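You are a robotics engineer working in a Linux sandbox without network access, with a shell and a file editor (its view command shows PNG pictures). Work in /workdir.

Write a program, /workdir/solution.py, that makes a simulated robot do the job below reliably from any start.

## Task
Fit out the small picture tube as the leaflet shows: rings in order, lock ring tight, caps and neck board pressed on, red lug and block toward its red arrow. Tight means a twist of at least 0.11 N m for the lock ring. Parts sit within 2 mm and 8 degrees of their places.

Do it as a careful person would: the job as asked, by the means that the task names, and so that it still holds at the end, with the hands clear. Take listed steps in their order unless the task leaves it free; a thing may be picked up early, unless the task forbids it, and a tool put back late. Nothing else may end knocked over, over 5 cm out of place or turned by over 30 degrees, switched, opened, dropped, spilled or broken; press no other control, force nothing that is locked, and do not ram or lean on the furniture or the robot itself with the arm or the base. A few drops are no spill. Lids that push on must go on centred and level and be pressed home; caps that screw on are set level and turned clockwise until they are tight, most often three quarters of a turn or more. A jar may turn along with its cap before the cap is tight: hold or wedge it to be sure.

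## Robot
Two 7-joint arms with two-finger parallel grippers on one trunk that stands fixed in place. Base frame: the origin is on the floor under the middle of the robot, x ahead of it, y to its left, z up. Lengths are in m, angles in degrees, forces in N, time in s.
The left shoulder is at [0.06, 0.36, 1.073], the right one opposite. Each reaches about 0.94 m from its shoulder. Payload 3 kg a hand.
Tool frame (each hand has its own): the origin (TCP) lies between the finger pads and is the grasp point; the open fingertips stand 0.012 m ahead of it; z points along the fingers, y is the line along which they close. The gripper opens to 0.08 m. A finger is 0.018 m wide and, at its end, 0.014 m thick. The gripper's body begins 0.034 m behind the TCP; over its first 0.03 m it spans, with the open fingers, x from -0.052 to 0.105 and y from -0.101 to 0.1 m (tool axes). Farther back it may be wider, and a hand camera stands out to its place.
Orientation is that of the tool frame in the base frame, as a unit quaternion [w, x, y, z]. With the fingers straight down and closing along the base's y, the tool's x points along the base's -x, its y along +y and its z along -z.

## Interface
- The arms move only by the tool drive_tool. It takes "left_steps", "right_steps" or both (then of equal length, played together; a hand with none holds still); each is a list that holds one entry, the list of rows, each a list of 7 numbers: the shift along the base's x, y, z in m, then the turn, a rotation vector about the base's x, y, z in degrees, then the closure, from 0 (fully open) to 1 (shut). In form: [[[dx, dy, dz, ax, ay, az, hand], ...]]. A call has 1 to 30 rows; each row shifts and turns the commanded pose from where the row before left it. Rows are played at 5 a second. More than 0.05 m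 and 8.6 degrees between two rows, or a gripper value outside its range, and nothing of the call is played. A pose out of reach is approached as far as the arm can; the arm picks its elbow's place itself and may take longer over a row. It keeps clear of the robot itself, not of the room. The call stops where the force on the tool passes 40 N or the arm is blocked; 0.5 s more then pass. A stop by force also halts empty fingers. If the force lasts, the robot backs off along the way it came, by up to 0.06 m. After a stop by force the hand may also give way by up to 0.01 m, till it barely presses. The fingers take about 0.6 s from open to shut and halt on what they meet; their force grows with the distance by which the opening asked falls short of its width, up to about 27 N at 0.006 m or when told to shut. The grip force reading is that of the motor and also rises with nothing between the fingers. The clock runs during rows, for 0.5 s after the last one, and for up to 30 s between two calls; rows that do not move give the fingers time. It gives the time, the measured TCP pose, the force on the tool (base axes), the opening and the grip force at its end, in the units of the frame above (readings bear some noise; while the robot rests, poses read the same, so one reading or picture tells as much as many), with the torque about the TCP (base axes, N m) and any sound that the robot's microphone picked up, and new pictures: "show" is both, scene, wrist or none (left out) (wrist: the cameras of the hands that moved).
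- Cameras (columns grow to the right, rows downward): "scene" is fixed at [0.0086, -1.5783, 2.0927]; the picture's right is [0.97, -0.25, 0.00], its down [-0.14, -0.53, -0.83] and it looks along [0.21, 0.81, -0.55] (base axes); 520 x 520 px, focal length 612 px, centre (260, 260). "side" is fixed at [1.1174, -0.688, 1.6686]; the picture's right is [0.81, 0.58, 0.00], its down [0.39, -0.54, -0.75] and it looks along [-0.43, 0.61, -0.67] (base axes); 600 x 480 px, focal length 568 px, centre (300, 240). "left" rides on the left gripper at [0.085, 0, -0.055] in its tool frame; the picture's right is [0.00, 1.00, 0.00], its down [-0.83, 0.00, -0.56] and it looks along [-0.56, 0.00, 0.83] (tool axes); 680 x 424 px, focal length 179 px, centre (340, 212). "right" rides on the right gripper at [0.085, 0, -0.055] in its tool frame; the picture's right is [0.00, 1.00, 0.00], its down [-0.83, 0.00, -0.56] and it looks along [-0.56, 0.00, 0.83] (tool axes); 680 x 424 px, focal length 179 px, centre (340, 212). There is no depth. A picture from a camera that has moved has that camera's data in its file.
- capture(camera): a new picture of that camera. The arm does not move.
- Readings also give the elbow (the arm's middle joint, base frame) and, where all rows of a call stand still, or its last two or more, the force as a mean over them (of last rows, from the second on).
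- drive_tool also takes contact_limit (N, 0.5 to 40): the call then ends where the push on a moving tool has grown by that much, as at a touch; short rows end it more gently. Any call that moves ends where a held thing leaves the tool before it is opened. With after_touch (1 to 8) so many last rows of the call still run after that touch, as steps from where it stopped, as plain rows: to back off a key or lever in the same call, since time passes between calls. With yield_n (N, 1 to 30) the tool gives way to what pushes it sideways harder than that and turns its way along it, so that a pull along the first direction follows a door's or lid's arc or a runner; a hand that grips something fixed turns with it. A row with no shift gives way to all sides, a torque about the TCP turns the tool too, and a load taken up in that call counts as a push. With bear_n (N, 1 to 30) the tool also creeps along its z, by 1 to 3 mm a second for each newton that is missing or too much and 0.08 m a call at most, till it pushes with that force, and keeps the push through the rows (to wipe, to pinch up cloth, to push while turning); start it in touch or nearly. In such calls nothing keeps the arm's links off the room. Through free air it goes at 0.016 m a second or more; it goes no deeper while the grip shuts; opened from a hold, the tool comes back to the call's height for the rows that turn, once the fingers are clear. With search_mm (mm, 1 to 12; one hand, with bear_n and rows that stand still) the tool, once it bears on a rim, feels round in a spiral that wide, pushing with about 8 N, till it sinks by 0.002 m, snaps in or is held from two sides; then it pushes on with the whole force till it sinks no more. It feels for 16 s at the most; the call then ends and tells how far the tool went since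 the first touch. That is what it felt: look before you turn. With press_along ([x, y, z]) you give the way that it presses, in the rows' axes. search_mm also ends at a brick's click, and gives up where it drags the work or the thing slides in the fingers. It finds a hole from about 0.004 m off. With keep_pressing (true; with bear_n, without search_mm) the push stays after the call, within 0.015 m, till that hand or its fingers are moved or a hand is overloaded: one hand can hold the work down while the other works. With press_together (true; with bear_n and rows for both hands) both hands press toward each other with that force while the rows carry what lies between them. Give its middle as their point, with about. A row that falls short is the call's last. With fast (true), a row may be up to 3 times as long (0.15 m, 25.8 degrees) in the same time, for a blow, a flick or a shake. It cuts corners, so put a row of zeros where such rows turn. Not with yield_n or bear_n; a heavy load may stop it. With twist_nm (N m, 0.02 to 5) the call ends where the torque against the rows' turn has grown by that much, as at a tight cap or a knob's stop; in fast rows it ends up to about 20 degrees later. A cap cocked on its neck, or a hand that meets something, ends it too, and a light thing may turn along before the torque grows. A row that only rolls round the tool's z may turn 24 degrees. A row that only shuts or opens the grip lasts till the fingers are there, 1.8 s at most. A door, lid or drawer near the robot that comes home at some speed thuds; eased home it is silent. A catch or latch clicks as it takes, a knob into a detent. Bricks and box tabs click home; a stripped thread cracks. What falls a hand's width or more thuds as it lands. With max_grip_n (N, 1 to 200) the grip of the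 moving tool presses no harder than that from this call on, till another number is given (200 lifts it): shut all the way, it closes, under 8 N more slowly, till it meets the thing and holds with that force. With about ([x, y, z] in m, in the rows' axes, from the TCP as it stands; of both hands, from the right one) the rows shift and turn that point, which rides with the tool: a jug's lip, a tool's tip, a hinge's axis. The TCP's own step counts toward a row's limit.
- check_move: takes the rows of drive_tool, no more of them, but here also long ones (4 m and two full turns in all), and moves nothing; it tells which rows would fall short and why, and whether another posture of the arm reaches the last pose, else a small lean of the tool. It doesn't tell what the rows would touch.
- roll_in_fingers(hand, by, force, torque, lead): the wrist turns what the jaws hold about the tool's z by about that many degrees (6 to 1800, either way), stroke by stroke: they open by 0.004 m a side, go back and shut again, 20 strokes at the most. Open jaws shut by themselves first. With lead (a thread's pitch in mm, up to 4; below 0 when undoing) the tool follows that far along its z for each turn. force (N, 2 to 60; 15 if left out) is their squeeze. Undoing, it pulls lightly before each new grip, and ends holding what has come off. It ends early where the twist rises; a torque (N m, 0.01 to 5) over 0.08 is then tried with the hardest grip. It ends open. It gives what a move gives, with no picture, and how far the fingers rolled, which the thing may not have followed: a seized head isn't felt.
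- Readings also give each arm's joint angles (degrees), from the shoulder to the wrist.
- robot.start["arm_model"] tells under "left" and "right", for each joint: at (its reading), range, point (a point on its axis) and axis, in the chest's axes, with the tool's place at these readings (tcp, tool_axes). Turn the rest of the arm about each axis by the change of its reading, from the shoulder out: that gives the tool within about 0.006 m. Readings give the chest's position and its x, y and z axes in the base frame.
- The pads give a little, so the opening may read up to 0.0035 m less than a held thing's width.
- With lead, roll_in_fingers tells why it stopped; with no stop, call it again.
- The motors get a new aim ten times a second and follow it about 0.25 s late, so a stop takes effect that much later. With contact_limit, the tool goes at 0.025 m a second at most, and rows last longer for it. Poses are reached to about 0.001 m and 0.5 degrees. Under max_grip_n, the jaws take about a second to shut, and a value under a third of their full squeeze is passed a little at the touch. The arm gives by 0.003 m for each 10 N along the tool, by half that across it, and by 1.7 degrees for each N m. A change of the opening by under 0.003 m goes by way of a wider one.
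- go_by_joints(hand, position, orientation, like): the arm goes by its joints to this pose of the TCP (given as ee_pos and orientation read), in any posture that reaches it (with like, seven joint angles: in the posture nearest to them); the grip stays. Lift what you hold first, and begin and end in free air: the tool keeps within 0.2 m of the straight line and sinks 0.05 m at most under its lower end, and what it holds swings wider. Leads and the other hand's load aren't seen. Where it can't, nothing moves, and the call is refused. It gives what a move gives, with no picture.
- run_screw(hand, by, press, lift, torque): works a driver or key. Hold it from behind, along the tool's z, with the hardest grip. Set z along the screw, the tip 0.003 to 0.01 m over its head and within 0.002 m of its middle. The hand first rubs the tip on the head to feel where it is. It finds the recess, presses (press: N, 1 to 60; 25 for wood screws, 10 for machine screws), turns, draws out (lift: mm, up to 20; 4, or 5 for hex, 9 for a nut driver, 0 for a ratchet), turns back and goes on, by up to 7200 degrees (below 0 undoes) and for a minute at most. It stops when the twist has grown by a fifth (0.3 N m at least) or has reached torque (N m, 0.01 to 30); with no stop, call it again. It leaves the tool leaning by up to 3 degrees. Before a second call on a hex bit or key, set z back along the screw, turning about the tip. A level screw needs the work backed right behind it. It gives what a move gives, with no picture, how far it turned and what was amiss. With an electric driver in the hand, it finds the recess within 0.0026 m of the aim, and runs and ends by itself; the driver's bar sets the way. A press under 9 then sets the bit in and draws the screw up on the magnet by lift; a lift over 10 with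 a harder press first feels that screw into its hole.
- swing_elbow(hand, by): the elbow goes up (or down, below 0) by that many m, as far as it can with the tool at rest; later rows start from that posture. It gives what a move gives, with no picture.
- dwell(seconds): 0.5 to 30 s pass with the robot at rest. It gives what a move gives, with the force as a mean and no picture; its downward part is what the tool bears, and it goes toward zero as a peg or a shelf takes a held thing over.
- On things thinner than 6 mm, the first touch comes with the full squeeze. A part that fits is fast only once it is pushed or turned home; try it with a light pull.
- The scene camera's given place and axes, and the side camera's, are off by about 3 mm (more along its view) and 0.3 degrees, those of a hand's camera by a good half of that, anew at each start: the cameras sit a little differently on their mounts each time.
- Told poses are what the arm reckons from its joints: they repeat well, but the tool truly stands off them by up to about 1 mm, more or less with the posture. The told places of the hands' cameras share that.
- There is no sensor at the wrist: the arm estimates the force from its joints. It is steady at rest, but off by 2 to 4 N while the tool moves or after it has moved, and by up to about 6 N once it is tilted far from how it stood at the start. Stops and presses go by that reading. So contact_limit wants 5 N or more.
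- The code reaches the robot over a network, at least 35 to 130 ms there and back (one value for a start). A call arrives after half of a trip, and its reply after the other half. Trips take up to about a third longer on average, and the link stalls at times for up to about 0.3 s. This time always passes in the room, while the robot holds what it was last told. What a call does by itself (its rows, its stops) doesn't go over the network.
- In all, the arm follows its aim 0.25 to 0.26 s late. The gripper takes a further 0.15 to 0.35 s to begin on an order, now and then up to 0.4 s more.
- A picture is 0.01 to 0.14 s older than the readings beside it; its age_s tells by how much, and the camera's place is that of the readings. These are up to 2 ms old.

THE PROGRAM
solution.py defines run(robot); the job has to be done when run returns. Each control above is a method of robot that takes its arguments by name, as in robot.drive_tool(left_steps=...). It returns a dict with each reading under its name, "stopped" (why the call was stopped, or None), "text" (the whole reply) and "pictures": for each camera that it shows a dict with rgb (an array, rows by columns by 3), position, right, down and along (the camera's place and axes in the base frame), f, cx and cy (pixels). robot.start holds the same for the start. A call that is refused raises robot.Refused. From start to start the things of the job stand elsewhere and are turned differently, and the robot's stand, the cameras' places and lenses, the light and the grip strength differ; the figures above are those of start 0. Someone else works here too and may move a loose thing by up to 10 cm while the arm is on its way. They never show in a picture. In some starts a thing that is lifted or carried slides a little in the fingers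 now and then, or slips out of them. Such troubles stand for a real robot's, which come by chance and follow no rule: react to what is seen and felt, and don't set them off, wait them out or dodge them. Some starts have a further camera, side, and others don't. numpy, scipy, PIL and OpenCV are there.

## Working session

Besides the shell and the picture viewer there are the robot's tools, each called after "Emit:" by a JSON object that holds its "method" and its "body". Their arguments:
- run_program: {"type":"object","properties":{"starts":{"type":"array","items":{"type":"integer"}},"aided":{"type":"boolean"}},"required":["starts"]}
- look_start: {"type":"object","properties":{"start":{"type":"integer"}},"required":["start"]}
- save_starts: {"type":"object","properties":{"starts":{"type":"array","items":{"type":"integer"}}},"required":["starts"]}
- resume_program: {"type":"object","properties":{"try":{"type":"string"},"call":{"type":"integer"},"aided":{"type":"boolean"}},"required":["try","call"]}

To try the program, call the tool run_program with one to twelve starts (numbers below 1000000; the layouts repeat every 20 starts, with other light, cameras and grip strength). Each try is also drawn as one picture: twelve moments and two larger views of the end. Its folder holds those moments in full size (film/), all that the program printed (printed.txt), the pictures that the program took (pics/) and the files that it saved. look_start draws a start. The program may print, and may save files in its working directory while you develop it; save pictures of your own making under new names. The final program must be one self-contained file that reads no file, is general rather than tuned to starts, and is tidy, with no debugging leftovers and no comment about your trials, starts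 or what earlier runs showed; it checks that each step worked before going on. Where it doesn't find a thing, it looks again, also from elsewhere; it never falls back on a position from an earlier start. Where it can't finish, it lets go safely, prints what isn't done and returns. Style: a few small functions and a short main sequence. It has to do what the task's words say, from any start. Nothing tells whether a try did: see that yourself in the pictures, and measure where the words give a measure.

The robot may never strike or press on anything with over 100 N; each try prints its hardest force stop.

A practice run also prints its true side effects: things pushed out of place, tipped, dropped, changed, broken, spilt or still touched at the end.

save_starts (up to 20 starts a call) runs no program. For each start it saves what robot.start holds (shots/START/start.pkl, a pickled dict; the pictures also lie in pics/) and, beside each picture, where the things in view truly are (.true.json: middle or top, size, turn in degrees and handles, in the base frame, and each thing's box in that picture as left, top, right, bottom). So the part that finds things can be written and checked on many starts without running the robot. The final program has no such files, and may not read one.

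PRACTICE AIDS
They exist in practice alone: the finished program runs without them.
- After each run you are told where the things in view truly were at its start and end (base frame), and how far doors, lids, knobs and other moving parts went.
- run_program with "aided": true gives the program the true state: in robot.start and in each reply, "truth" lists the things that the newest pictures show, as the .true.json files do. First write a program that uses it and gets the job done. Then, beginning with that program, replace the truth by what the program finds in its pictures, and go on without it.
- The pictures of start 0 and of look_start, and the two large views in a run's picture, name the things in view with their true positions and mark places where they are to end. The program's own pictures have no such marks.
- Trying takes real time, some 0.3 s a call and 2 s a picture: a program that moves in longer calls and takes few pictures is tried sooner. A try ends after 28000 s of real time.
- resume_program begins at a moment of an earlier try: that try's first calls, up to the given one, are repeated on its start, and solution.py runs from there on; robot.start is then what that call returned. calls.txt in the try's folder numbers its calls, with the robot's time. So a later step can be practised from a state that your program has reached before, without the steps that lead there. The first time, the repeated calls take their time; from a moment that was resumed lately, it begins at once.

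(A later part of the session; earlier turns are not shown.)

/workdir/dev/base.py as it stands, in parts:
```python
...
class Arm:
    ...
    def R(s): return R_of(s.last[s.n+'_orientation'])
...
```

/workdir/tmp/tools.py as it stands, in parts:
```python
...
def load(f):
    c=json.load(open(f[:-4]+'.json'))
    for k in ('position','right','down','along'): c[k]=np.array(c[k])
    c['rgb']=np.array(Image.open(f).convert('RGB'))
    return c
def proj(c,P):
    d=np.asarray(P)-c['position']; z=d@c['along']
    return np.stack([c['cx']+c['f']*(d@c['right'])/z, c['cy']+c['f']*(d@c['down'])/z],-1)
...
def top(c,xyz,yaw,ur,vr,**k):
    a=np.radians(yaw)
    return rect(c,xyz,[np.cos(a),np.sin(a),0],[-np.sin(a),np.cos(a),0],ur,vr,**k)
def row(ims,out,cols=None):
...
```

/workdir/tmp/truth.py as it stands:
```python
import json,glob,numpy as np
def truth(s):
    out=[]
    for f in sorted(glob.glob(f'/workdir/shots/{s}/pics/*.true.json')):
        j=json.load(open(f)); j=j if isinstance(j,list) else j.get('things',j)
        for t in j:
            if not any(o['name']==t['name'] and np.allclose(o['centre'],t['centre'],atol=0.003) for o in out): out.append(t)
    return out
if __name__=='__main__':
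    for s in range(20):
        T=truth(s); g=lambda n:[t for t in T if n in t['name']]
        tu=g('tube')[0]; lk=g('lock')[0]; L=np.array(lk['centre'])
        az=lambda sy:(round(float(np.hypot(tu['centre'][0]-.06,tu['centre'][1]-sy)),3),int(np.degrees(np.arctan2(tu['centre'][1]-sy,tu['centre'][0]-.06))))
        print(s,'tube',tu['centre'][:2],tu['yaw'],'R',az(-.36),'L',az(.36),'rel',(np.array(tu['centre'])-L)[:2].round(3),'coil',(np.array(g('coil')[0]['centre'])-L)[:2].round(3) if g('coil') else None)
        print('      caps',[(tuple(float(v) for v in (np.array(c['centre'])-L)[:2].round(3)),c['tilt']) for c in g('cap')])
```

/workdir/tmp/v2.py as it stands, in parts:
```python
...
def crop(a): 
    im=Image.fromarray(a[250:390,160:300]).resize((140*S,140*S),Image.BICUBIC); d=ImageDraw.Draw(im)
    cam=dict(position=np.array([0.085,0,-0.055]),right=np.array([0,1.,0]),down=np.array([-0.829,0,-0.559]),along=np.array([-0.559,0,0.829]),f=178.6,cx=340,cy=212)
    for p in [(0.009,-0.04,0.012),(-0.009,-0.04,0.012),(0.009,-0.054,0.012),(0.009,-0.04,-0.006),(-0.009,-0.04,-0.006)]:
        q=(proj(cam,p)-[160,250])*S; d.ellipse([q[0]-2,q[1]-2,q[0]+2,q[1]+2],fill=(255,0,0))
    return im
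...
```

View /workdir/tmp/a.png

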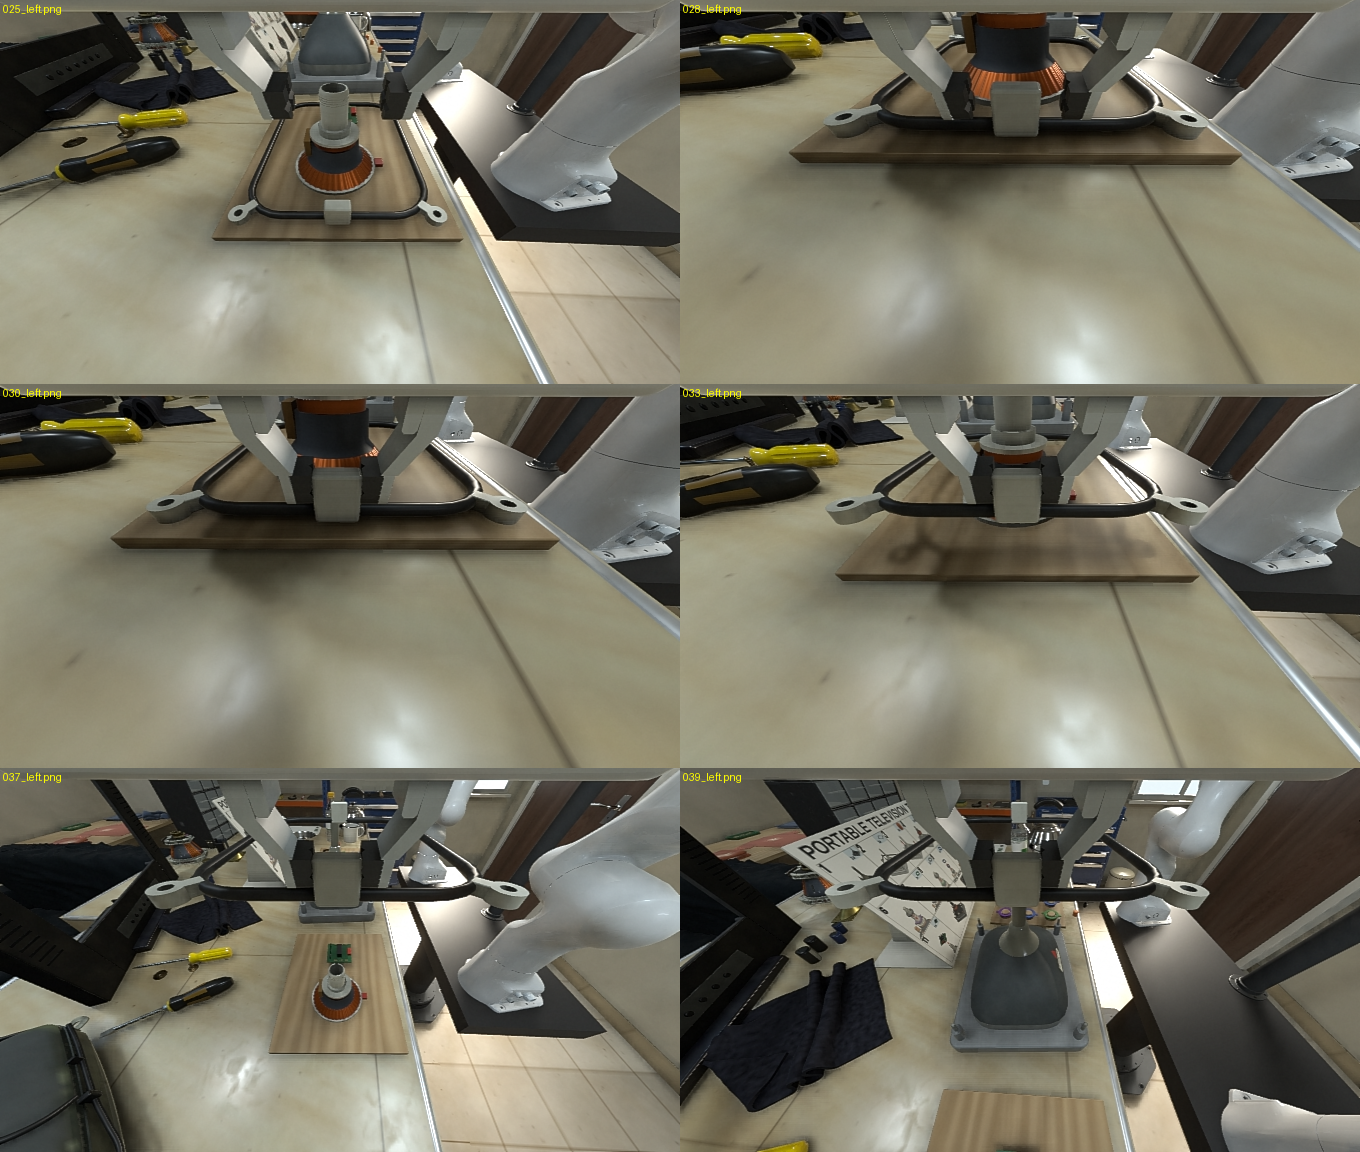

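View /workdir/tmp/b.png

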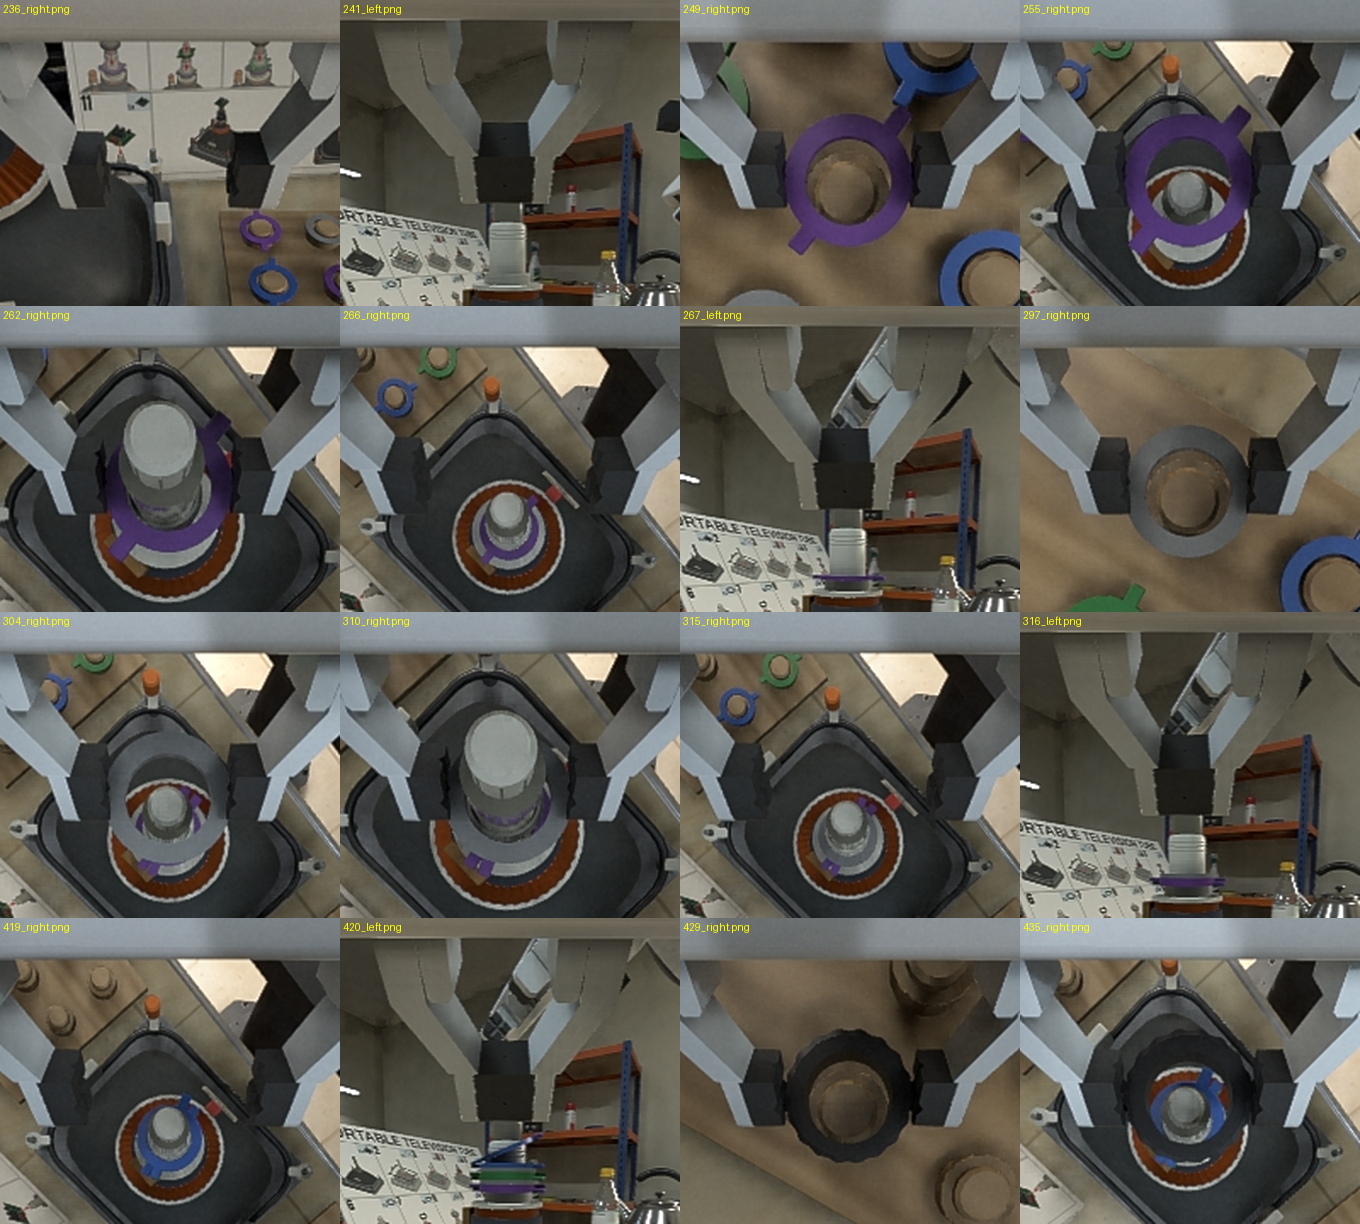

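```bash
cd /workdir; cat > tmp/col.py <<'EOF'
import sys; sys.path.insert(0,'tmp')
from tools import *; from truth import truth
from scipy.spatial.transform import Rotation as Rot
np.set_printoptions(precision=2,suppress=True,linewidth=200)
def circ(c,r,z,n=24):
    a=np.linspace(0,2*np.pi,n,endpoint=False); return np.c_[c[0]+r*np.cos(a),c[1]+r*np.sin(a),np.full(n,z)]
def loc(t,pts,c=None):
    p=Rot.from_euler('z',t['yaw'],degrees=True).apply(pts); p[:,:2]+=(t['centre'][:2] if c is None else c); return p
D={}
for s in range(20):
    T=truth(s); g=lambda n:[t for t in T if n in t['name']]
    for h in ('left','right'):
        c=load(glob.glob(f'shots/{s}/pics/*{h}.png')[0])
        L=np.log(c['rgb']+8.); ref=np.median(L[:330].mean(2))
        def add(n,P):
            q=proj(c,P)-.5
            if q.min()<0 or q[:,0].max()>679 or q[:,1].max()>255 or abs(q[:,0]-340).max()>200: return
            v=np.median(L[q[:,1].round().astype(int),q[:,0].round().astype(int)],0)
            D.setdefault(n,[]).append([v[0]-v[1],v[2]-v[1],v.mean(),v.mean()-ref])
        m=g('magnet')
        for t,n in zip(sorted(g('magnet')+g('spacer')+g('lock'),key=lambda t:(-round((t['centre'][0]-g('lock')[0]['centre'][0])/.068),-t['centre'][1])),'purple grey black blue purple green green blue grey'.split()):
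            add(n,circ(t['centre'],.0177,.921+(n=='black')*.004)); add('peg',circ(t['centre'],.006,.922)); add('wood',circ(t['centre'],.034,.908))
        for t in g('cap'): add('cap',circ(t['centre'],.003,t['centre'][2])); add('table',circ(t['centre'],.03,.9))
        t=g('tube')[0]
        add('funnel',circ(t['centre'],.065,1.0)); add('stand',loc(t,[(x,y,.928) for x in(-.128,.128) for y in (-.05,0,.05)]+[(x,y,.928) for y in(-.104,.104) for x in (-.05,0,.05)]))
        add('arrow',loc(t,[(0,-.062,.997)]))
        for t in g('coil'):
            add('wire',loc(t,[(x,y,.913) for y in(-.087,.087) for x in (-.05,0,.05)])); add('handle',loc(t,[(x,0,.93) for x in(-.119,.119)]))
            add('pcb',loc(t,[(.06+x,y,.924) for x in(-.022,.022) for y in (-.01,0,.01)])); add('block',loc(t,[(.06,-.021,.927)]))
            add('copper',loc(t,circ((-.042,0),.043,.92))); add('lug',loc(t,[(-.042,-.056,.918)]))
for n,v in D.items():
    v=np.array(v); print('%-7s'%n,len(v),'med',np.median(v,0),'lo',np.percentile(v,5,axis=0),'hi',np.percentile(v,95,axis=0))
EOF
python3 tmp/col.py
```

```text
purple  77 med [ 0.33  0.41  4.59 -0.07] lo [ 0.18  0.16  4.33 -0.33] hi [0.42 0.56 4.93 0.14]
peg     340 med [ 0.17 -0.27  4.83  0.14] lo [ 0.11 -0.34  4.55 -0.11] hi [ 0.22 -0.17  5.08  0.31]
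wood    333 med [ 0.16 -0.24  4.68  0.  ] lo [ 0.1  -0.33  4.42 -0.22] hi [ 0.23 -0.14  4.93  0.13]
grey    70 med [ 0.04 -0.06  4.82  0.15] lo [-0.02 -0.17  4.57 -0.1 ] hi [0.1  0.01 5.1  0.29]
black   36 med [ 0.1  -0.12  3.76 -1.01] lo [ 0.01 -0.33  3.09 -1.65] hi [ 0.24 -0.    4.33 -0.42]
blue    78 med [-0.2   0.39  4.55 -0.11] lo [-0.36  0.19  4.33 -0.35] hi [-0.01  0.5   4.91  0.12]
green   75 med [-0.36 -0.46  4.48 -0.19] lo [-0.54 -0.55  4.27 -0.43] hi [-0.19 -0.3   4.83  0.07]
cap     119 med [ 0.55 -0.63  4.57 -0.07] lo [ 0.46 -0.91  3.95 -0.77] hi [ 0.67 -0.47  4.91  0.17]
table   106 med [ 0.1  -0.21  4.93  0.25] lo [ 0.05 -0.31  4.63  0.05] hi [ 0.2  -0.13  5.22  0.48]
arrow   27 med [ 0.71 -0.11  4.48 -0.3 ] lo [ 0.05 -0.19  4.1  -0.54] hi [ 1.02 -0.05  4.82  0.04]
wire    13 med [ 0.13 -0.21  4.81  0.14] lo [ 0.1  -0.31  4.63 -0.06] hi [ 0.2  -0.18  5.01  0.2 ]
handle  14 med [ 0.03 -0.09  5.1   0.4 ] lo [-0.02 -0.12  4.94  0.22] hi [ 0.08 -0.04  5.42  0.69]
pcb     20 med [-0.25 -0.3   4.38 -0.37] lo [-0.38 -0.37  4.21 -0.56] hi [-0.09 -0.24  4.87 -0.08]
block   20 med [ 0.77 -0.15  4.58 -0.2 ] lo [ 0.49 -0.26  4.37 -0.32] hi [ 0.89 -0.06  5.07  0.09]
copper  15 med [ 0.49 -0.37  4.44 -0.37] lo [ 0.18 -0.56  4.24 -0.5 ] hi [ 0.6  -0.21  4.7  -0.03]
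lug     17 med [ 0.5  -0.3   4.4  -0.38] lo [ 0.19 -0.42  4.06 -0.71] hi [ 0.86 -0.2   4.99  0.09]
funnel  15 med [ 0.   -0.04  4.28 -0.47] lo [-0.07 -0.1   4.14 -0.56] hi [ 0.05  0.    4.51 -0.36]
stand   17 med [-0.03  0.    4.81  0.08] lo [-0.06 -0.06  4.69 -0.01] hi [0.05 0.05 5.06 0.18]
```

View /workdir/runs/013_start9/film.png

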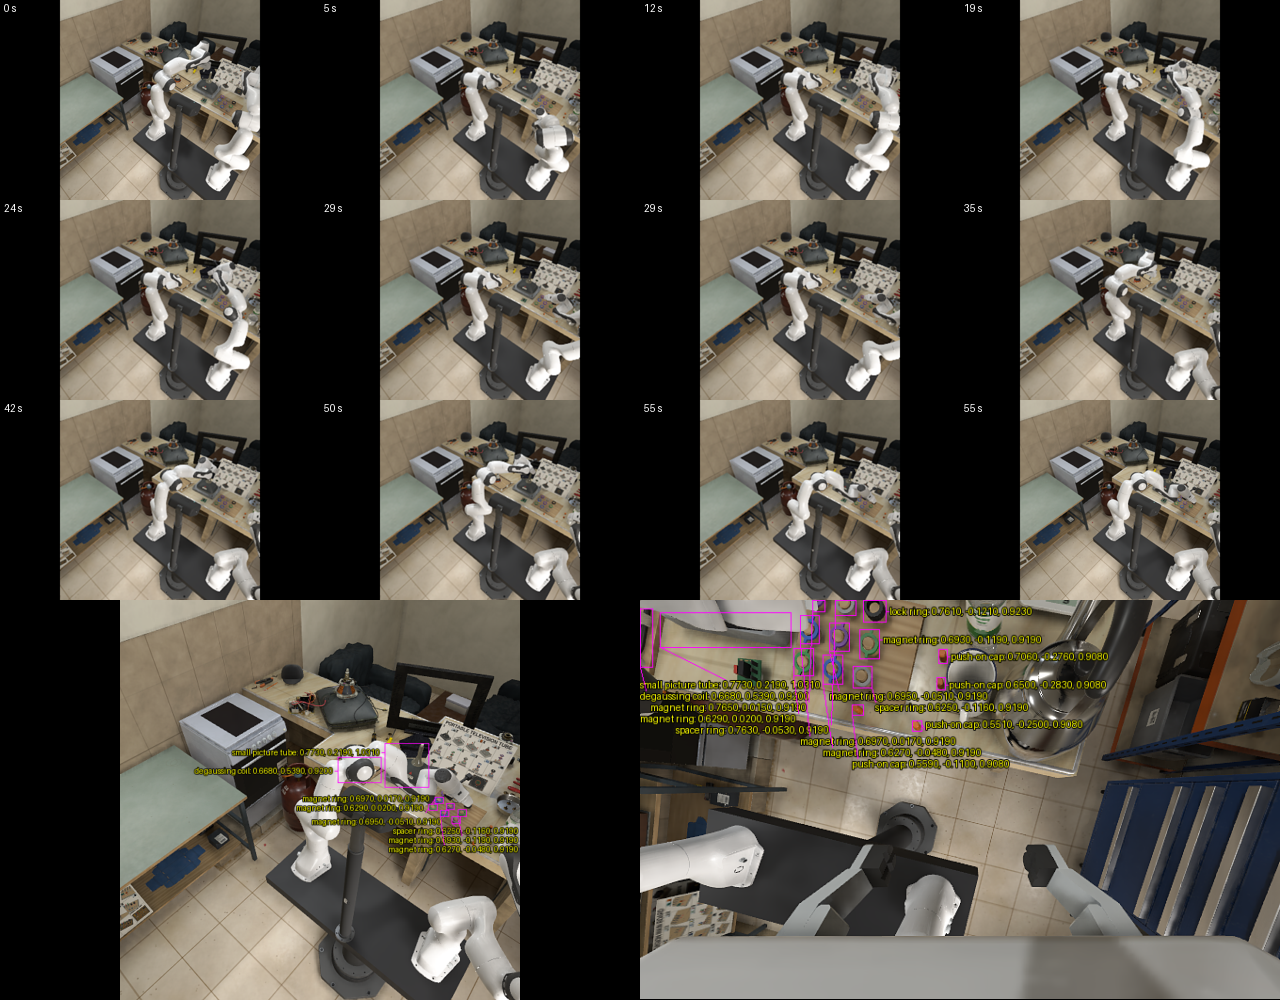

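```bash
cd /workdir; python3 - <<'EOF'
import sys,glob,pickle; sys.path.insert(0,'tmp')
from tools import *
from scipy.spatial.transform import Rotation as Rot
import itertools
ims=[]
def box(d,c,p,R,lo,hi,col,o,S):
    V=np.array(list(itertools.product(*zip(lo,hi)))); q=(proj(c,p+R.apply(V))-o)*S
    for i in range(8):
        for j in range(i):
            if bin(i^j).count('1')==1: d.line([*q[i],*q[j]],fill=col)
n=0
for s in range(20):
    st=pickle.load(open(f'shots/{s}/start.pkl','rb'))
    for cam,h in (('side','right'),('scene','right'),('scene','left')):
        if cam not in st['pictures']: continue
        c=dict(st['pictures'][cam]); 
        for k in ('position','right','down','along'): c[k]=np.array(c[k])
        p=np.array(st[h+'_ee_pos']); q=st[h+'_orientation']; R=Rot.from_quat([*q[1:],q[0]])
        m=proj(c,p+R.apply([0.02,0,-0.08])); dist=np.linalg.norm(p-c['position'])
        w=int(0.16*c['f']/dist)
        vd=(p-c['position'])/dist
        if vd[0]<0.55 or m[0]<w or m[1]<w or m[0]>c['rgb'].shape[1]-w: continue
        o=m.astype(int)-w; S=450/(2*w)
        im=Image.fromarray(c['rgb']).crop((*o,*(o+2*w))).resize((450,450),Image.BICUBIC); d=ImageDraw.Draw(im)
        box(d,c,p,R,(0.065,-0.025,-0.085),(0.115,0.025,-0.043),'red',o,S); box(d,c,p,R,(-0.022,-0.1,-0.1),(0.022,0.1,-0.035),'cyan',o,S)
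        d.text((2,2),f'{s} {cam} {h}',fill='yellow'); ims.append(im)
print(len(ims)); row(ims[:6],'tmp/a.png',3)
EOF
```

```text
3
```

View /workdir/tmp/a.png

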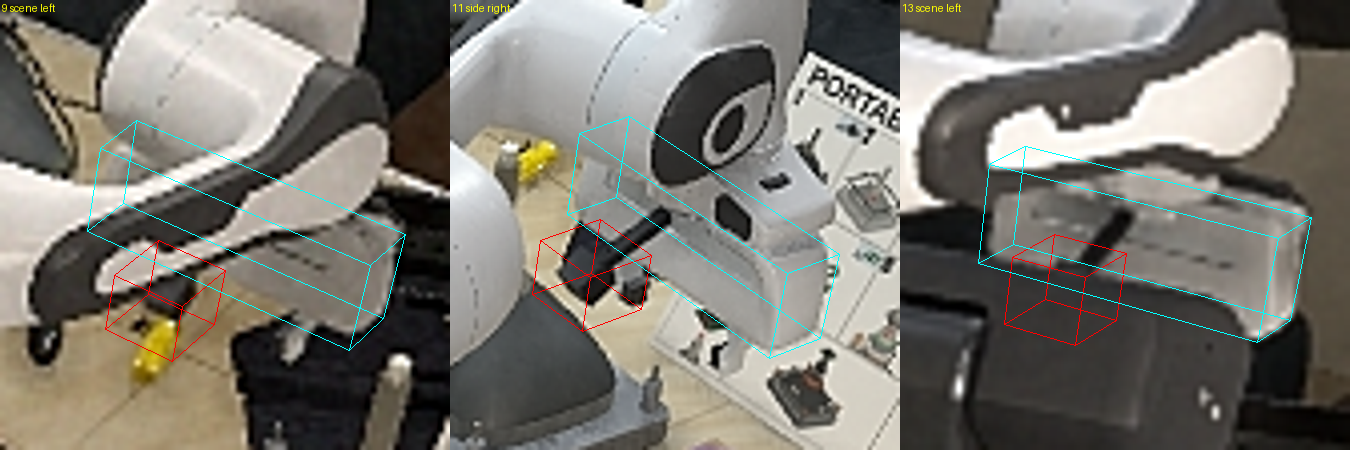

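```bash
cd /workdir; python3 - <<'EOF'
import sys,glob,pickle; sys.path.insert(0,'tmp')
from tools import *
c=load('runs/004_start2/pics/014_left.png')
a=top(c,[0.512,0.463,0.915],-88,(-140,140),(-115,115),s=2.4,tick=20)
c=load('runs/004_start2/pics/016_left.png')
b=top(c,[0.514,0.403,0.924],-88,(-40,40),(-40,40),s=6.9,tick=10)
fs=sorted(glob.glob('runs/013_start9/pics/*left.png')); print(fs)
c=load(fs[-2]); print(c['position'])
d=top(c,[0.773,0.219,0.928],-89,(-160,160),(-135,135),s=2.1,tick=20)
fs=sorted(glob.glob('runs/013_start15/pics/*left.png'))
c=load(fs[-2]); print(c['position'])
e=top(c,[0.706,0.134,0.928],-90,(-160,160),(-135,135),s=2.1,tick=20)
row([a,b,d,e],'tmp/a.png',2)
EOF
```

```text
['runs/013_start9/pics/000_left.png', 'runs/013_start9/pics/003_left.png', 'runs/013_start9/pics/018_left.png', 'runs/013_start9/pics/033_left.png', 'runs/013_start9/pics/042_left.png']
[0.7837 0.2139 1.2993]
[0.7167 0.1271 1.2982]
```

View /workdir/tmp/a.png

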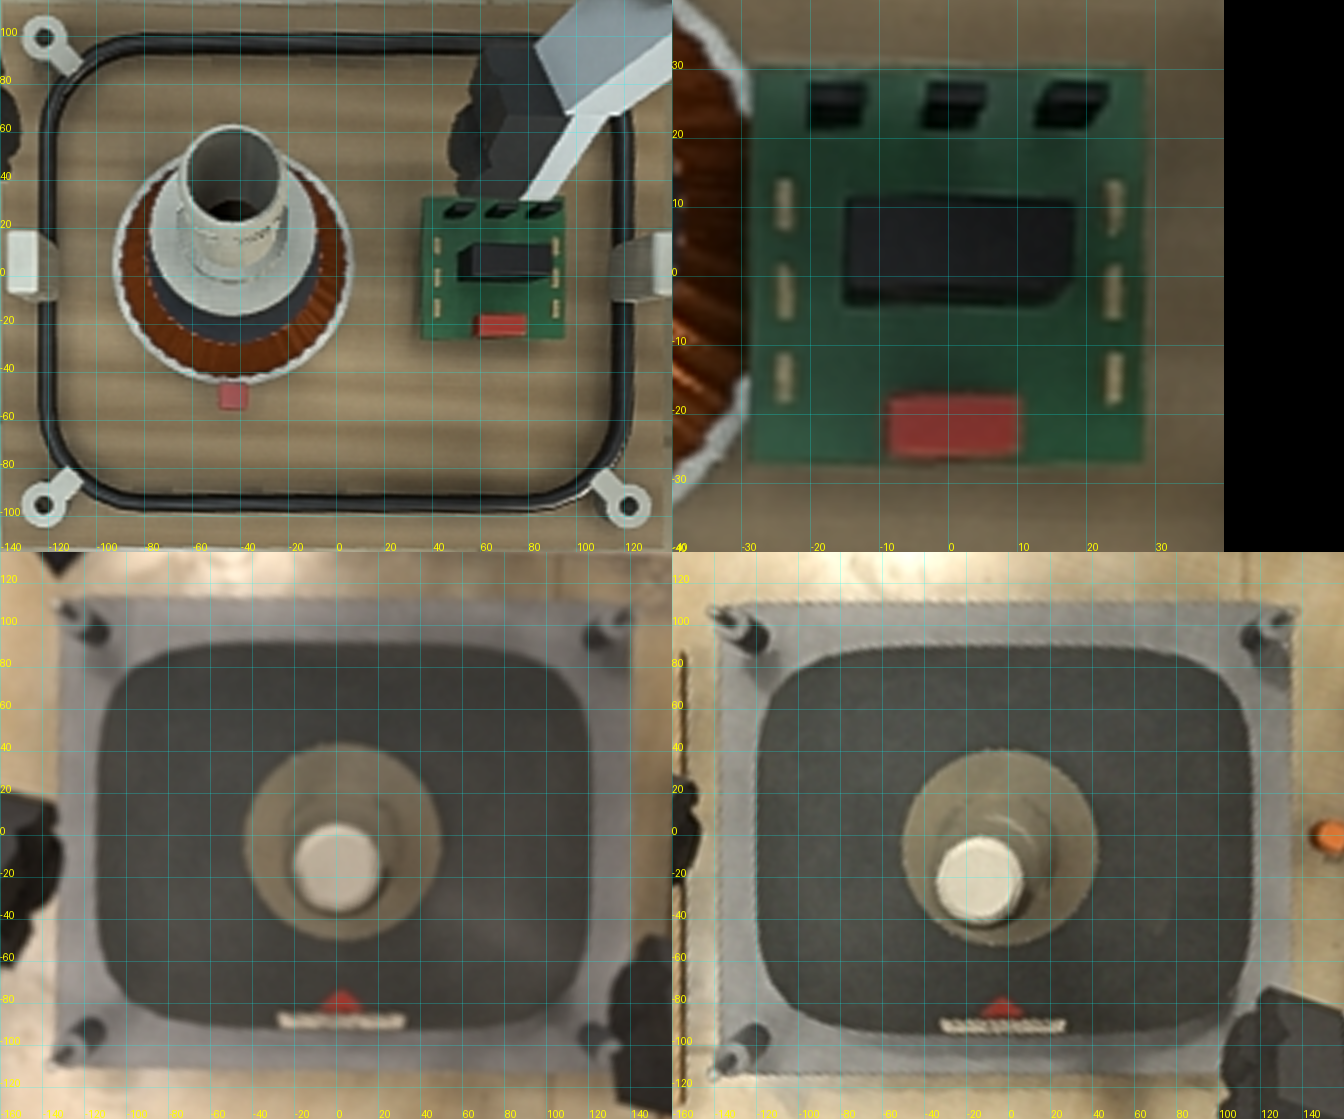

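```bash
mkdir -p /workdir/src; cd /workdir; cat > src/a_head.py <<'EOF'
"""Fits out the small picture tube: coil, caps, yoke, rings, lock ring and neck board.

A part's pose is (x, y, z, yaw, pitch), with z at its underside. The tool's pose has the
same form; at a pitch below 0 the camera leads and looks down past the fingers.
"""
import itertools

import cv2
import numpy as np
from scipy.spatial.transform import Rotation

TABLE, BOARD = 0.900, 0.908
NECK_TOP, SLEEVE_TOP, COLLAR_TOP = 1.162, 1.117, 1.080
PIN_TOP, COIL_SEAT, CAP_SEAT, YOKE_SEAT = 0.980, 0.960, 0.968, 1.022
RING_REST, RING_THICKNESS = 0.918, 0.003
POSTS = np.array([(x, y, 0) for x in (-0.119, 0.119) for y in (-0.095, 0.095)])
RING_ORDER = ["purple", "purple", "grey", "green", "green", "grey", "blue", "blue"]


class Trouble(Exception):
    """A step did not work out."""


# ---------------------------------------------------------------- geometry

def wrap(angle, period=360):
    return (angle + period / 2) % period - period / 2


def heading(vector):
    return np.degrees(np.arctan2(vector[..., 1], vector[..., 0]))


def turned(pose):
    """Rotation matrices of poses."""
    yaw, pitch = np.radians(pose[..., 3]), np.radians(pose[..., 4])
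    c, s, cp, sp = np.cos(yaw), np.sin(yaw), np.cos(pitch), np.sin(pitch)
    rows = [[c * cp, -s, -c * sp], [s * cp, c, -s * sp], [sp, 0 * c, cp]]
    return np.moveaxis(np.array(rows), (0, 1), (-2, -1))


def placed(points, pose):
    """Points of a part in the base frame."""
    pose = np.asarray(pose, float)
    return np.atleast_2d(points) @ np.swapaxes(turned(pose), -1, -2) + pose[..., None, :3]


def on_tool(points, pose):
    """Points of the tool frame in the base frame."""
    return placed(np.multiply(points, (-1, 1, -1)), pose)


def circle(radius, z, n=24, x=0, y=0):
    a = np.linspace(0, 2 * np.pi, n, endpoint=False)
    return np.c_[x + radius * np.cos(a), y + radius * np.sin(a), np.full(n, z)]


def frame(half_x, half_y, z, n=7, share=0.7):
    """Points along the four sides of a rectangle, short of its corners."""
    t = np.linspace(-share, share, n)
    return np.array([(u * half_x, v * half_y, z) for s in (-1, 1) for a in t for u, v in ((a, s), (s, a))])


def lattice(*axes):
    return np.stack(np.meshgrid(*axes, indexing="ij"), -1).reshape(-1, len(axes))

EOF
cat > src/b_see.py <<'EOF'

# ---------------------------------------------------------------- seeing

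COLOURS = {  # log(red / green), log(blue / green), log(brightness); then their spreads
    "purple": ((0.35, 0.45, -0.1), (0.17, 0.22, 0.6)),
    "blue": ((-0.28, 0.42, -0.1), (0.22, 0.22, 0.6)),
    "green": ((-0.42, -0.40, -0.3), (0.24, 0.22, 0.6)),
    "orange": ((0.62, -0.78, -0.2), (0.20, 0.28, 0.7)),
    "red": ((0.85, -0.12, -0.25), (0.28, 0.18, 0.7)),
    "grey": ((0.0, 0.0, 0.05), (0.10, 0.10, 0.45)),
    "white": ((0.02, -0.06, 0.45), (0.09, 0.11, 0.4)),
    "dark": ((0.0, -0.03, -0.55), (0.10, 0.10, 0.35)),
    "black": ((0.03, -0.05, -1.4), (0.30, 0.30, 0.55)),
    "wood": ((0.15, -0.27, 0.05), (0.10, 0.12, 0.55)),
}


class View:
    """A picture of a hand camera that can be read at points in space."""

    def __init__(self, picture, shift, level):
        self.place = np.array(picture["position"]) + shift
        self.axes = np.array([picture[k] for k in ("right", "down", "along")])
        self.f, self.centre = picture["f"], np.array([picture["cx"], picture["cy"]]) - 0.5
        self.rgb = cv2.GaussianBlur(np.float32(picture["rgb"]), (0, 0), 0.7) / level
        red, green, blue = np.log(self.rgb + 0.07).transpose(2, 0, 1)
        tone = np.dstack([red - green, blue - green, (red + green + blue) / 3 - 0.07])
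        self.maps = {name: np.float32(np.exp(-0.5 * (((tone - mean) / spread) ** 2).sum(2)))
                     for name, (mean, spread) in COLOURS.items()}

    def read(self, image, points):
        local = np.float32((points - self.place) @ self.axes.T)
        pixels = np.float32(self.centre + self.f * local[..., :2] / np.maximum(local[..., 2:], 1e-3))
        return cv2.remap(image, pixels, None, cv2.INTER_LINEAR, borderMode=cv2.BORDER_REPLICATE)


def colour_score(views, patches):
    """How well the (colour, weight, points) patches of a part match at poses."""
    total = len(views) * sum(weight for _, weight, _ in patches if weight > 0)
    return lambda poses: sum(weight * view.read(view.maps[colour], placed(points, poses)).mean(1)
                             for view in views for colour, weight, points in patches) / total


def edge_score(views, edges):
    """How much contrast there is across the (inner, outer) point pairs of a part at poses."""
    inner, outer = (np.vstack(side) for side in zip(*edges))

    def contrast(view, poses):
        a, b = (view.read(view.rgb, placed(points, poses)) for points in (inner, outer))
        return np.tanh(2 * np.linalg.norm(a - b, axis=2) / (a + b + 0.6).mean(2)).mean(1)
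    return lambda poses: sum(contrast(view, poses) for view in views) / len(views)


def search(score, pose, span, step):
    """The best pose within span of the given one, and its score."""
    span, step = np.array(span, float), np.array(step, float)
    for _ in range(6):
        grid = pose + lattice(*[d * np.arange(-round(s / d), round(s / d) + 1) for s, d in zip(span, step)])
        scores = np.concatenate([score(part) for part in np.array_split(grid, len(grid) // 4000 + 1)])
        pose, span, step = grid[scores.argmax()], step * (span > 0), step / 2
    return pose, scores.max()


def rim(radius, z, width=0.0007, **where):
    return circle(radius - width, z, **where), circle(radius + width, z, **where)


def border(half_x, half_y, z, width=0.0015, **how):
    return frame(half_x - width, half_y - width, z, **how), frame(half_x + width, half_y + width, z, **how)

EOF
cat > tmp/cal.py <<'EOF'
import sys,pickle,glob; sys.path.insert(0,'tmp')
exec(open('src/a_head.py').read()+open('src/b_see.py').read())
np.set_printoptions(precision=2,suppress=True,linewidth=200)
from truth import truth
def camera_shift(st,h,Y=0.0080,Z=-0.006,X=0.009):
    pic=st['pictures'][h]; view=View(pic,0,np.median(pic['rgb'][:330]))
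    y=st[h+'_finger_gap']/2+Y
    q=st[h+'_orientation']; R=Rotation.from_quat([*q[1:],q[0]]); p=np.array(st[h+'_ee_pos'])
    seam=np.array([(X,y,z) for z in np.linspace(Z+0.002,Z+0.015,8)]+[(x,y,Z) for x in np.linspace(-X+0.002,X-0.002,8)])
    off=np.array([(0,0.0006,0)]*8+[(0,0.0006,0)]*8)
    m=lambda P:R.apply(np.vstack([P,P*(1,-1,1)]))+p
    a,b=m(seam-off),m(seam+off)
    g=np.log(view.rgb.mean(2)+0.15)
    def score(poses): 
        d=poses[:,None,:3]
        return (view.read(view.rgb.mean(2),b+d)-view.read(view.rgb.mean(2),a+d)).mean(1)
    pose,s=search(score,np.zeros(5),(0.006,0.006,0.006,0,0),(0.0008,)*3+(1,1))
    return -pose[:3],s,R
if __name__=='__main__':
    S=[]
    for s in range(20):
        st=pickle.load(open(f'shots/{s}/start.pkl','rb'))
        for h in ('left','right'):
            d,sc,R=camera_shift(st,h)
            pic=st['pictures'][h]; ax=np.array([pic[k] for k in ('right','down','along')])
            S.append([*(ax@d*1000),sc])
    S=np.array(S); print(S.T); print(S.mean(0),S.std(0))
EOF
python3 tmp/cal.py
```

```text
[[-0.2   1.3  -2.   -0.05 -1.12 -1.14 -0.88  1.02 -0.7   0.97 -0.69 -0.25 -1.8   2.48  0.6  -0.3   0.33 -0.25 -1.81 -0.7   0.92 -0.75 -1.18  1.58 -0.5   1.87 -0.85  1.01  0.1  -1.9   1.28  0.82
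   1.3   0.32 -0.67  0.34 -0.88 -0.05  0.35 -1.84]
 [-1.22  1.04  1.17  2.59  1.11  2.74 -0.54  0.73 -0.3   0.25  1.46  1.13 -0.5   2.43  0.63  3.57  0.94  1.59  4.13  2.65  2.11  2.44 -1.32  3.09 -0.01  1.51  1.15 -1.06  1.31  0.86  0.11  1.81
   0.74  1.41 -0.72  2.16 -0.25  3.66  1.5   2.44]
 [ 1.53  2.37  1.43 -2.74  4.99  0.87  1.24  1.19  0.43  0.29  5.01 -0.77  0.87 -1.45  3.25  0.22 -1.29  1.08  0.33  0.14  3.3   0.45  1.49 -0.8   1.17  3.38  1.6  -3.77  1.98  0.46  1.98 -5.15
  -0.77  1.08  1.33  2.73  0.59 -0.09 -1.22 -1.79]
 [ 0.75  0.87  0.65  0.78  0.61  0.84  0.5   0.47  0.51  0.83  0.75  0.86  0.43  0.57  0.6   0.65  0.57  0.66  0.46  0.87  0.51  0.6   0.56  0.47  0.51  0.44  0.68  1.17  0.66  0.9   0.57  0.51
   1.13  1.55  0.79  0.79  0.52  0.45  0.61  0.59]]
[-0.1   1.21  0.67  0.68] [1.11 1.35 2.03 0.22]
```

Emit:
{"method": "save_starts", "body": {"starts": [20,21,22,23,24,25,26,27,28,29,30,31,32,33,34,35,36,37,38,39]}}

```text
shots/20: start.pkl, pics/000_scene.true.json, pics/000_right.true.json, pics/000_left.true.json, pics/000_side.true.json
shots/21: start.pkl, pics/000_scene.true.json, pics/000_right.true.json, pics/000_left.true.json, pics/000_side.true.json
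shots/22: start.pkl, pics/000_scene.true.json, pics/000_right.true.json, pics/000_left.true.json, pics/000_side.true.json
shots/23: start.pkl, pics/000_scene.true.json, pics/000_right.true.json, pics/000_left.true.json, pics/000_side.true.json
shots/24: start.pkl, pics/000_scene.true.json, pics/000_right.true.json, pics/000_left.true.json, pics/000_side.true.json
shots/25: start.pkl, pics/000_scene.true.json, pics/000_right.true.json, pics/000_left.true.json, pics/000_side.true.json
shots/26: start.pkl, pics/000_scene.true.json, pics/000_right.true.json, pics/000_left.true.json, pics/000_side.true.json
shots/27: start.pkl, pics/000_scene.true.json, pics/000_right.true.json, pics/000_left.true.json, pics/000_side.true.json
shots/28: start.pkl, pics/000_scene.true.json, pics/000_right.true.json, pics/000_left.true.json, pics/000_side.true.json
shots/29: start.pkl, pics/000_scene.true.json, pics/000_right.true.json, pics/000_left.true.json, pics/000_side.true.json
shots/30: start.pkl, pics/000_scene.true.json, pics/000_right.true.json, pics/000_left.true.json, pics/000_side.true.json
shots/31: start.pkl, pics/000_scene.true.json, pics/000_right.true.json, pics/000_left.true.json, pics/000_side.true.json
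shots/32: start.pkl, pics/000_scene.true.json, pics/000_right.true.json, pics/000_left.true.json, pics/000_side.true.json
shots/33: start.pkl, pics/000_scene.true.json, pics/000_right.true.json, pics/000_left.true.json, pics/000_side.true.json
shots/34: start.pkl, pics/000_scene.true.json, pics/000_right.true.json, pics/000_left.true.json, pics/000_side.true.json
shots/35: start.pkl, pics/000_scene.true.json, pics/000_right.true.json, pics/000_left.true.json, pics/000_side.true.json
shots/36: start.pkl, pics/000_scene.true.json, pics/000_right.true.json, pics/000_left.true.json, pics/000_side.true.json
shots/37: start.pkl, pics/000_scene.true.json, pics/000_right.true.json, pics/000_left.true.json, pics/000_side.true.json
shots/38: start.pkl, pics/000_scene.true.json, pics/000_right.true.json, pics/000_left.true.json, pics/000_side.true.json
shots/39: start.pkl, pics/000_scene.true.json, pics/000_right.true.json, pics/000_left.true.json, pics/000_side.true.json
```

Emit:
{"method": "save_starts", "body": {"starts": [40,41,42,43,44,45,46,47,48,49,50,51,52,53,54,55,56,57,58,59]}}

```text
shots/40: start.pkl, pics/000_scene.true.json, pics/000_right.true.json, pics/000_left.true.json, pics/000_side.true.json
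shots/41: start.pkl, pics/000_scene.true.json, pics/000_right.true.json, pics/000_left.true.json, pics/000_side.true.json
shots/42: start.pkl, pics/000_scene.true.json, pics/000_right.true.json, pics/000_left.true.json, pics/000_side.true.json
shots/43: start.pkl, pics/000_scene.true.json, pics/000_right.true.json, pics/000_left.true.json, pics/000_side.true.json
shots/44: start.pkl, pics/000_scene.true.json, pics/000_right.true.json, pics/000_left.true.json, pics/000_side.true.json
shots/45: start.pkl, pics/000_scene.true.json, pics/000_right.true.json, pics/000_left.true.json, pics/000_side.true.json
shots/46: start.pkl, pics/000_scene.true.json, pics/000_right.true.json, pics/000_left.true.json, pics/000_side.true.json
shots/47: start.pkl, pics/000_scene.true.json, pics/000_right.true.json, pics/000_left.true.json, pics/000_side.true.json
shots/48: start.pkl, pics/000_scene.true.json, pics/000_right.true.json, pics/000_left.true.json, pics/000_side.true.json
shots/49: start.pkl, pics/000_scene.true.json, pics/000_right.true.json, pics/000_left.true.json, pics/000_side.true.json
shots/50: start.pkl, pics/000_scene.true.json, pics/000_right.true.json, pics/000_left.true.json, pics/000_side.true.json
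shots/51: start.pkl, pics/000_scene.true.json, pics/000_right.true.json, pics/000_left.true.json, pics/000_side.true.json
shots/52: start.pkl, pics/000_scene.true.json, pics/000_right.true.json, pics/000_left.true.json, pics/000_side.true.json
shots/53: start.pkl, pics/000_scene.true.json, pics/000_right.true.json, pics/000_left.true.json, pics/000_side.true.json
shots/54: start.pkl, pics/000_scene.true.json, pics/000_right.true.json, pics/000_left.true.json, pics/000_side.true.json
shots/55: start.pkl, pics/000_scene.true.json, pics/000_right.true.json, pics/000_left.true.json, pics/000_side.true.json
shots/56: start.pkl, pics/000_scene.true.json, pics/000_right.true.json, pics/000_left.true.json, pics/000_side.true.json
shots/57: start.pkl, pics/000_scene.true.json, pics/000_right.true.json, pics/000_left.true.json, pics/000_side.true.json
shots/58: start.pkl, pics/000_scene.true.json, pics/000_right.true.json, pics/000_left.true.json, pics/000_side.true.json
shots/59: start.pkl, pics/000_scene.true.json, pics/000_right.true.json, pics/000_left.true.json, pics/000_side.true.json
```

```bash
cd /workdir; cat > tmp/cal2.py <<'EOF'
exec(open('tmp/cal.py').read().split("if __name__")[0])
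import json
for s in (2,22,42,9,29,49,7,27):
    T=truth(s); print(s,[(t['name'][-5:],t['centre'][:2],t['tilt']) for t in T if any(n in t['name'] for n in ('tube','cap','board'))])
for Y,Z in ((0.008,-0.006),(0.0085,-0.0075),(0.0085,-0.005)):
    S=[]
    for s in range(60):
        st=pickle.load(open(f'shots/{s}/start.pkl','rb'))
        for h in ('left','right'):
            d,sc,R=camera_shift(st,h,Y,Z)
            pic=st['pictures'][h]; ax=np.array([pic[k] for k in ('right','down','along')])
            S.append([*(ax@d*1000),sc])
    S=np.array(S); print(Y,Z,S.mean(0),S.std(0),np.abs(S).max(0),S[:,3].min())
EOF
python3 tmp/cal2.py
```

```text
2 [(' tube', [0.538, 0.134], 0), ('n cap', [0.403, -0.245], 0), ('n cap', [0.549, -0.372], 0), ('n cap', [0.415, -0.349], 0), ('n cap', [0.385, -0.113], 0)]
22 [(' tube', [0.538, 0.134], 0), ('n cap', [0.403, -0.245], 0), ('n cap', [0.549, -0.372], 0), ('n cap', [0.415, -0.349], 0), ('n cap', [0.385, -0.113], 0)]
42 [(' tube', [0.538, 0.134], 0), ('n cap', [0.403, -0.245], 0), ('n cap', [0.549, -0.373], 0), ('n cap', [0.415, -0.349], 0), ('n cap', [0.385, -0.113], 0)]
9 [(' tube', [0.773, 0.219], 0), ('n cap', [0.65, -0.283], 0), ('n cap', [0.559, -0.11], 0), ('n cap', [0.706, -0.276], 0), ('n cap', [0.551, -0.25], 0)]
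29 [(' tube', [0.773, 0.219], 0), ('n cap', [0.65, -0.283], 0), ('n cap', [0.559, -0.11], 0), ('n cap', [0.706, -0.276], 0), ('n cap', [0.551, -0.25], 0)]
49 [(' tube', [0.773, 0.219], 0), ('n cap', [0.65, -0.283], 0), ('n cap', [0.559, -0.11], 0), ('n cap', [0.706, -0.276], 0), ('n cap', [0.551, -0.25], 0)]
7 [(' tube', [0.687, 0.253], 0), ('n cap', [0.502, -0.149], 0), ('n cap', [0.754, -0.013], 90), ('n cap', [0.665, -0.182], 0), ('n cap', [0.753, -0.177], 87)]
27 [(' tube', [0.687, 0.253], 0), ('n cap', [0.502, -0.149], 0), ('n cap', [0.754, -0.013], 90), ('n cap', [0.665, -0.182], 0), ('n cap', [0.752, -0.177], 87)]
0.008 -0.006 [0.1  1.75 0.57 0.64] [1.27 1.35 1.93 0.22] [3.2  4.7  5.15 1.55] 0.33982377744679393
0.0085 -0.0075 [ 0.1   2.24 -1.53  0.64] [1.28 1.36 1.95 0.22] [3.22 5.2  7.31 1.55] 0.3399737595870508
0.0085 -0.005 [0.1  0.83 0.53 0.64] [1.28 1.36 1.95 0.22] [3.22 3.79 5.24 1.55] 0.3399737595870508
```

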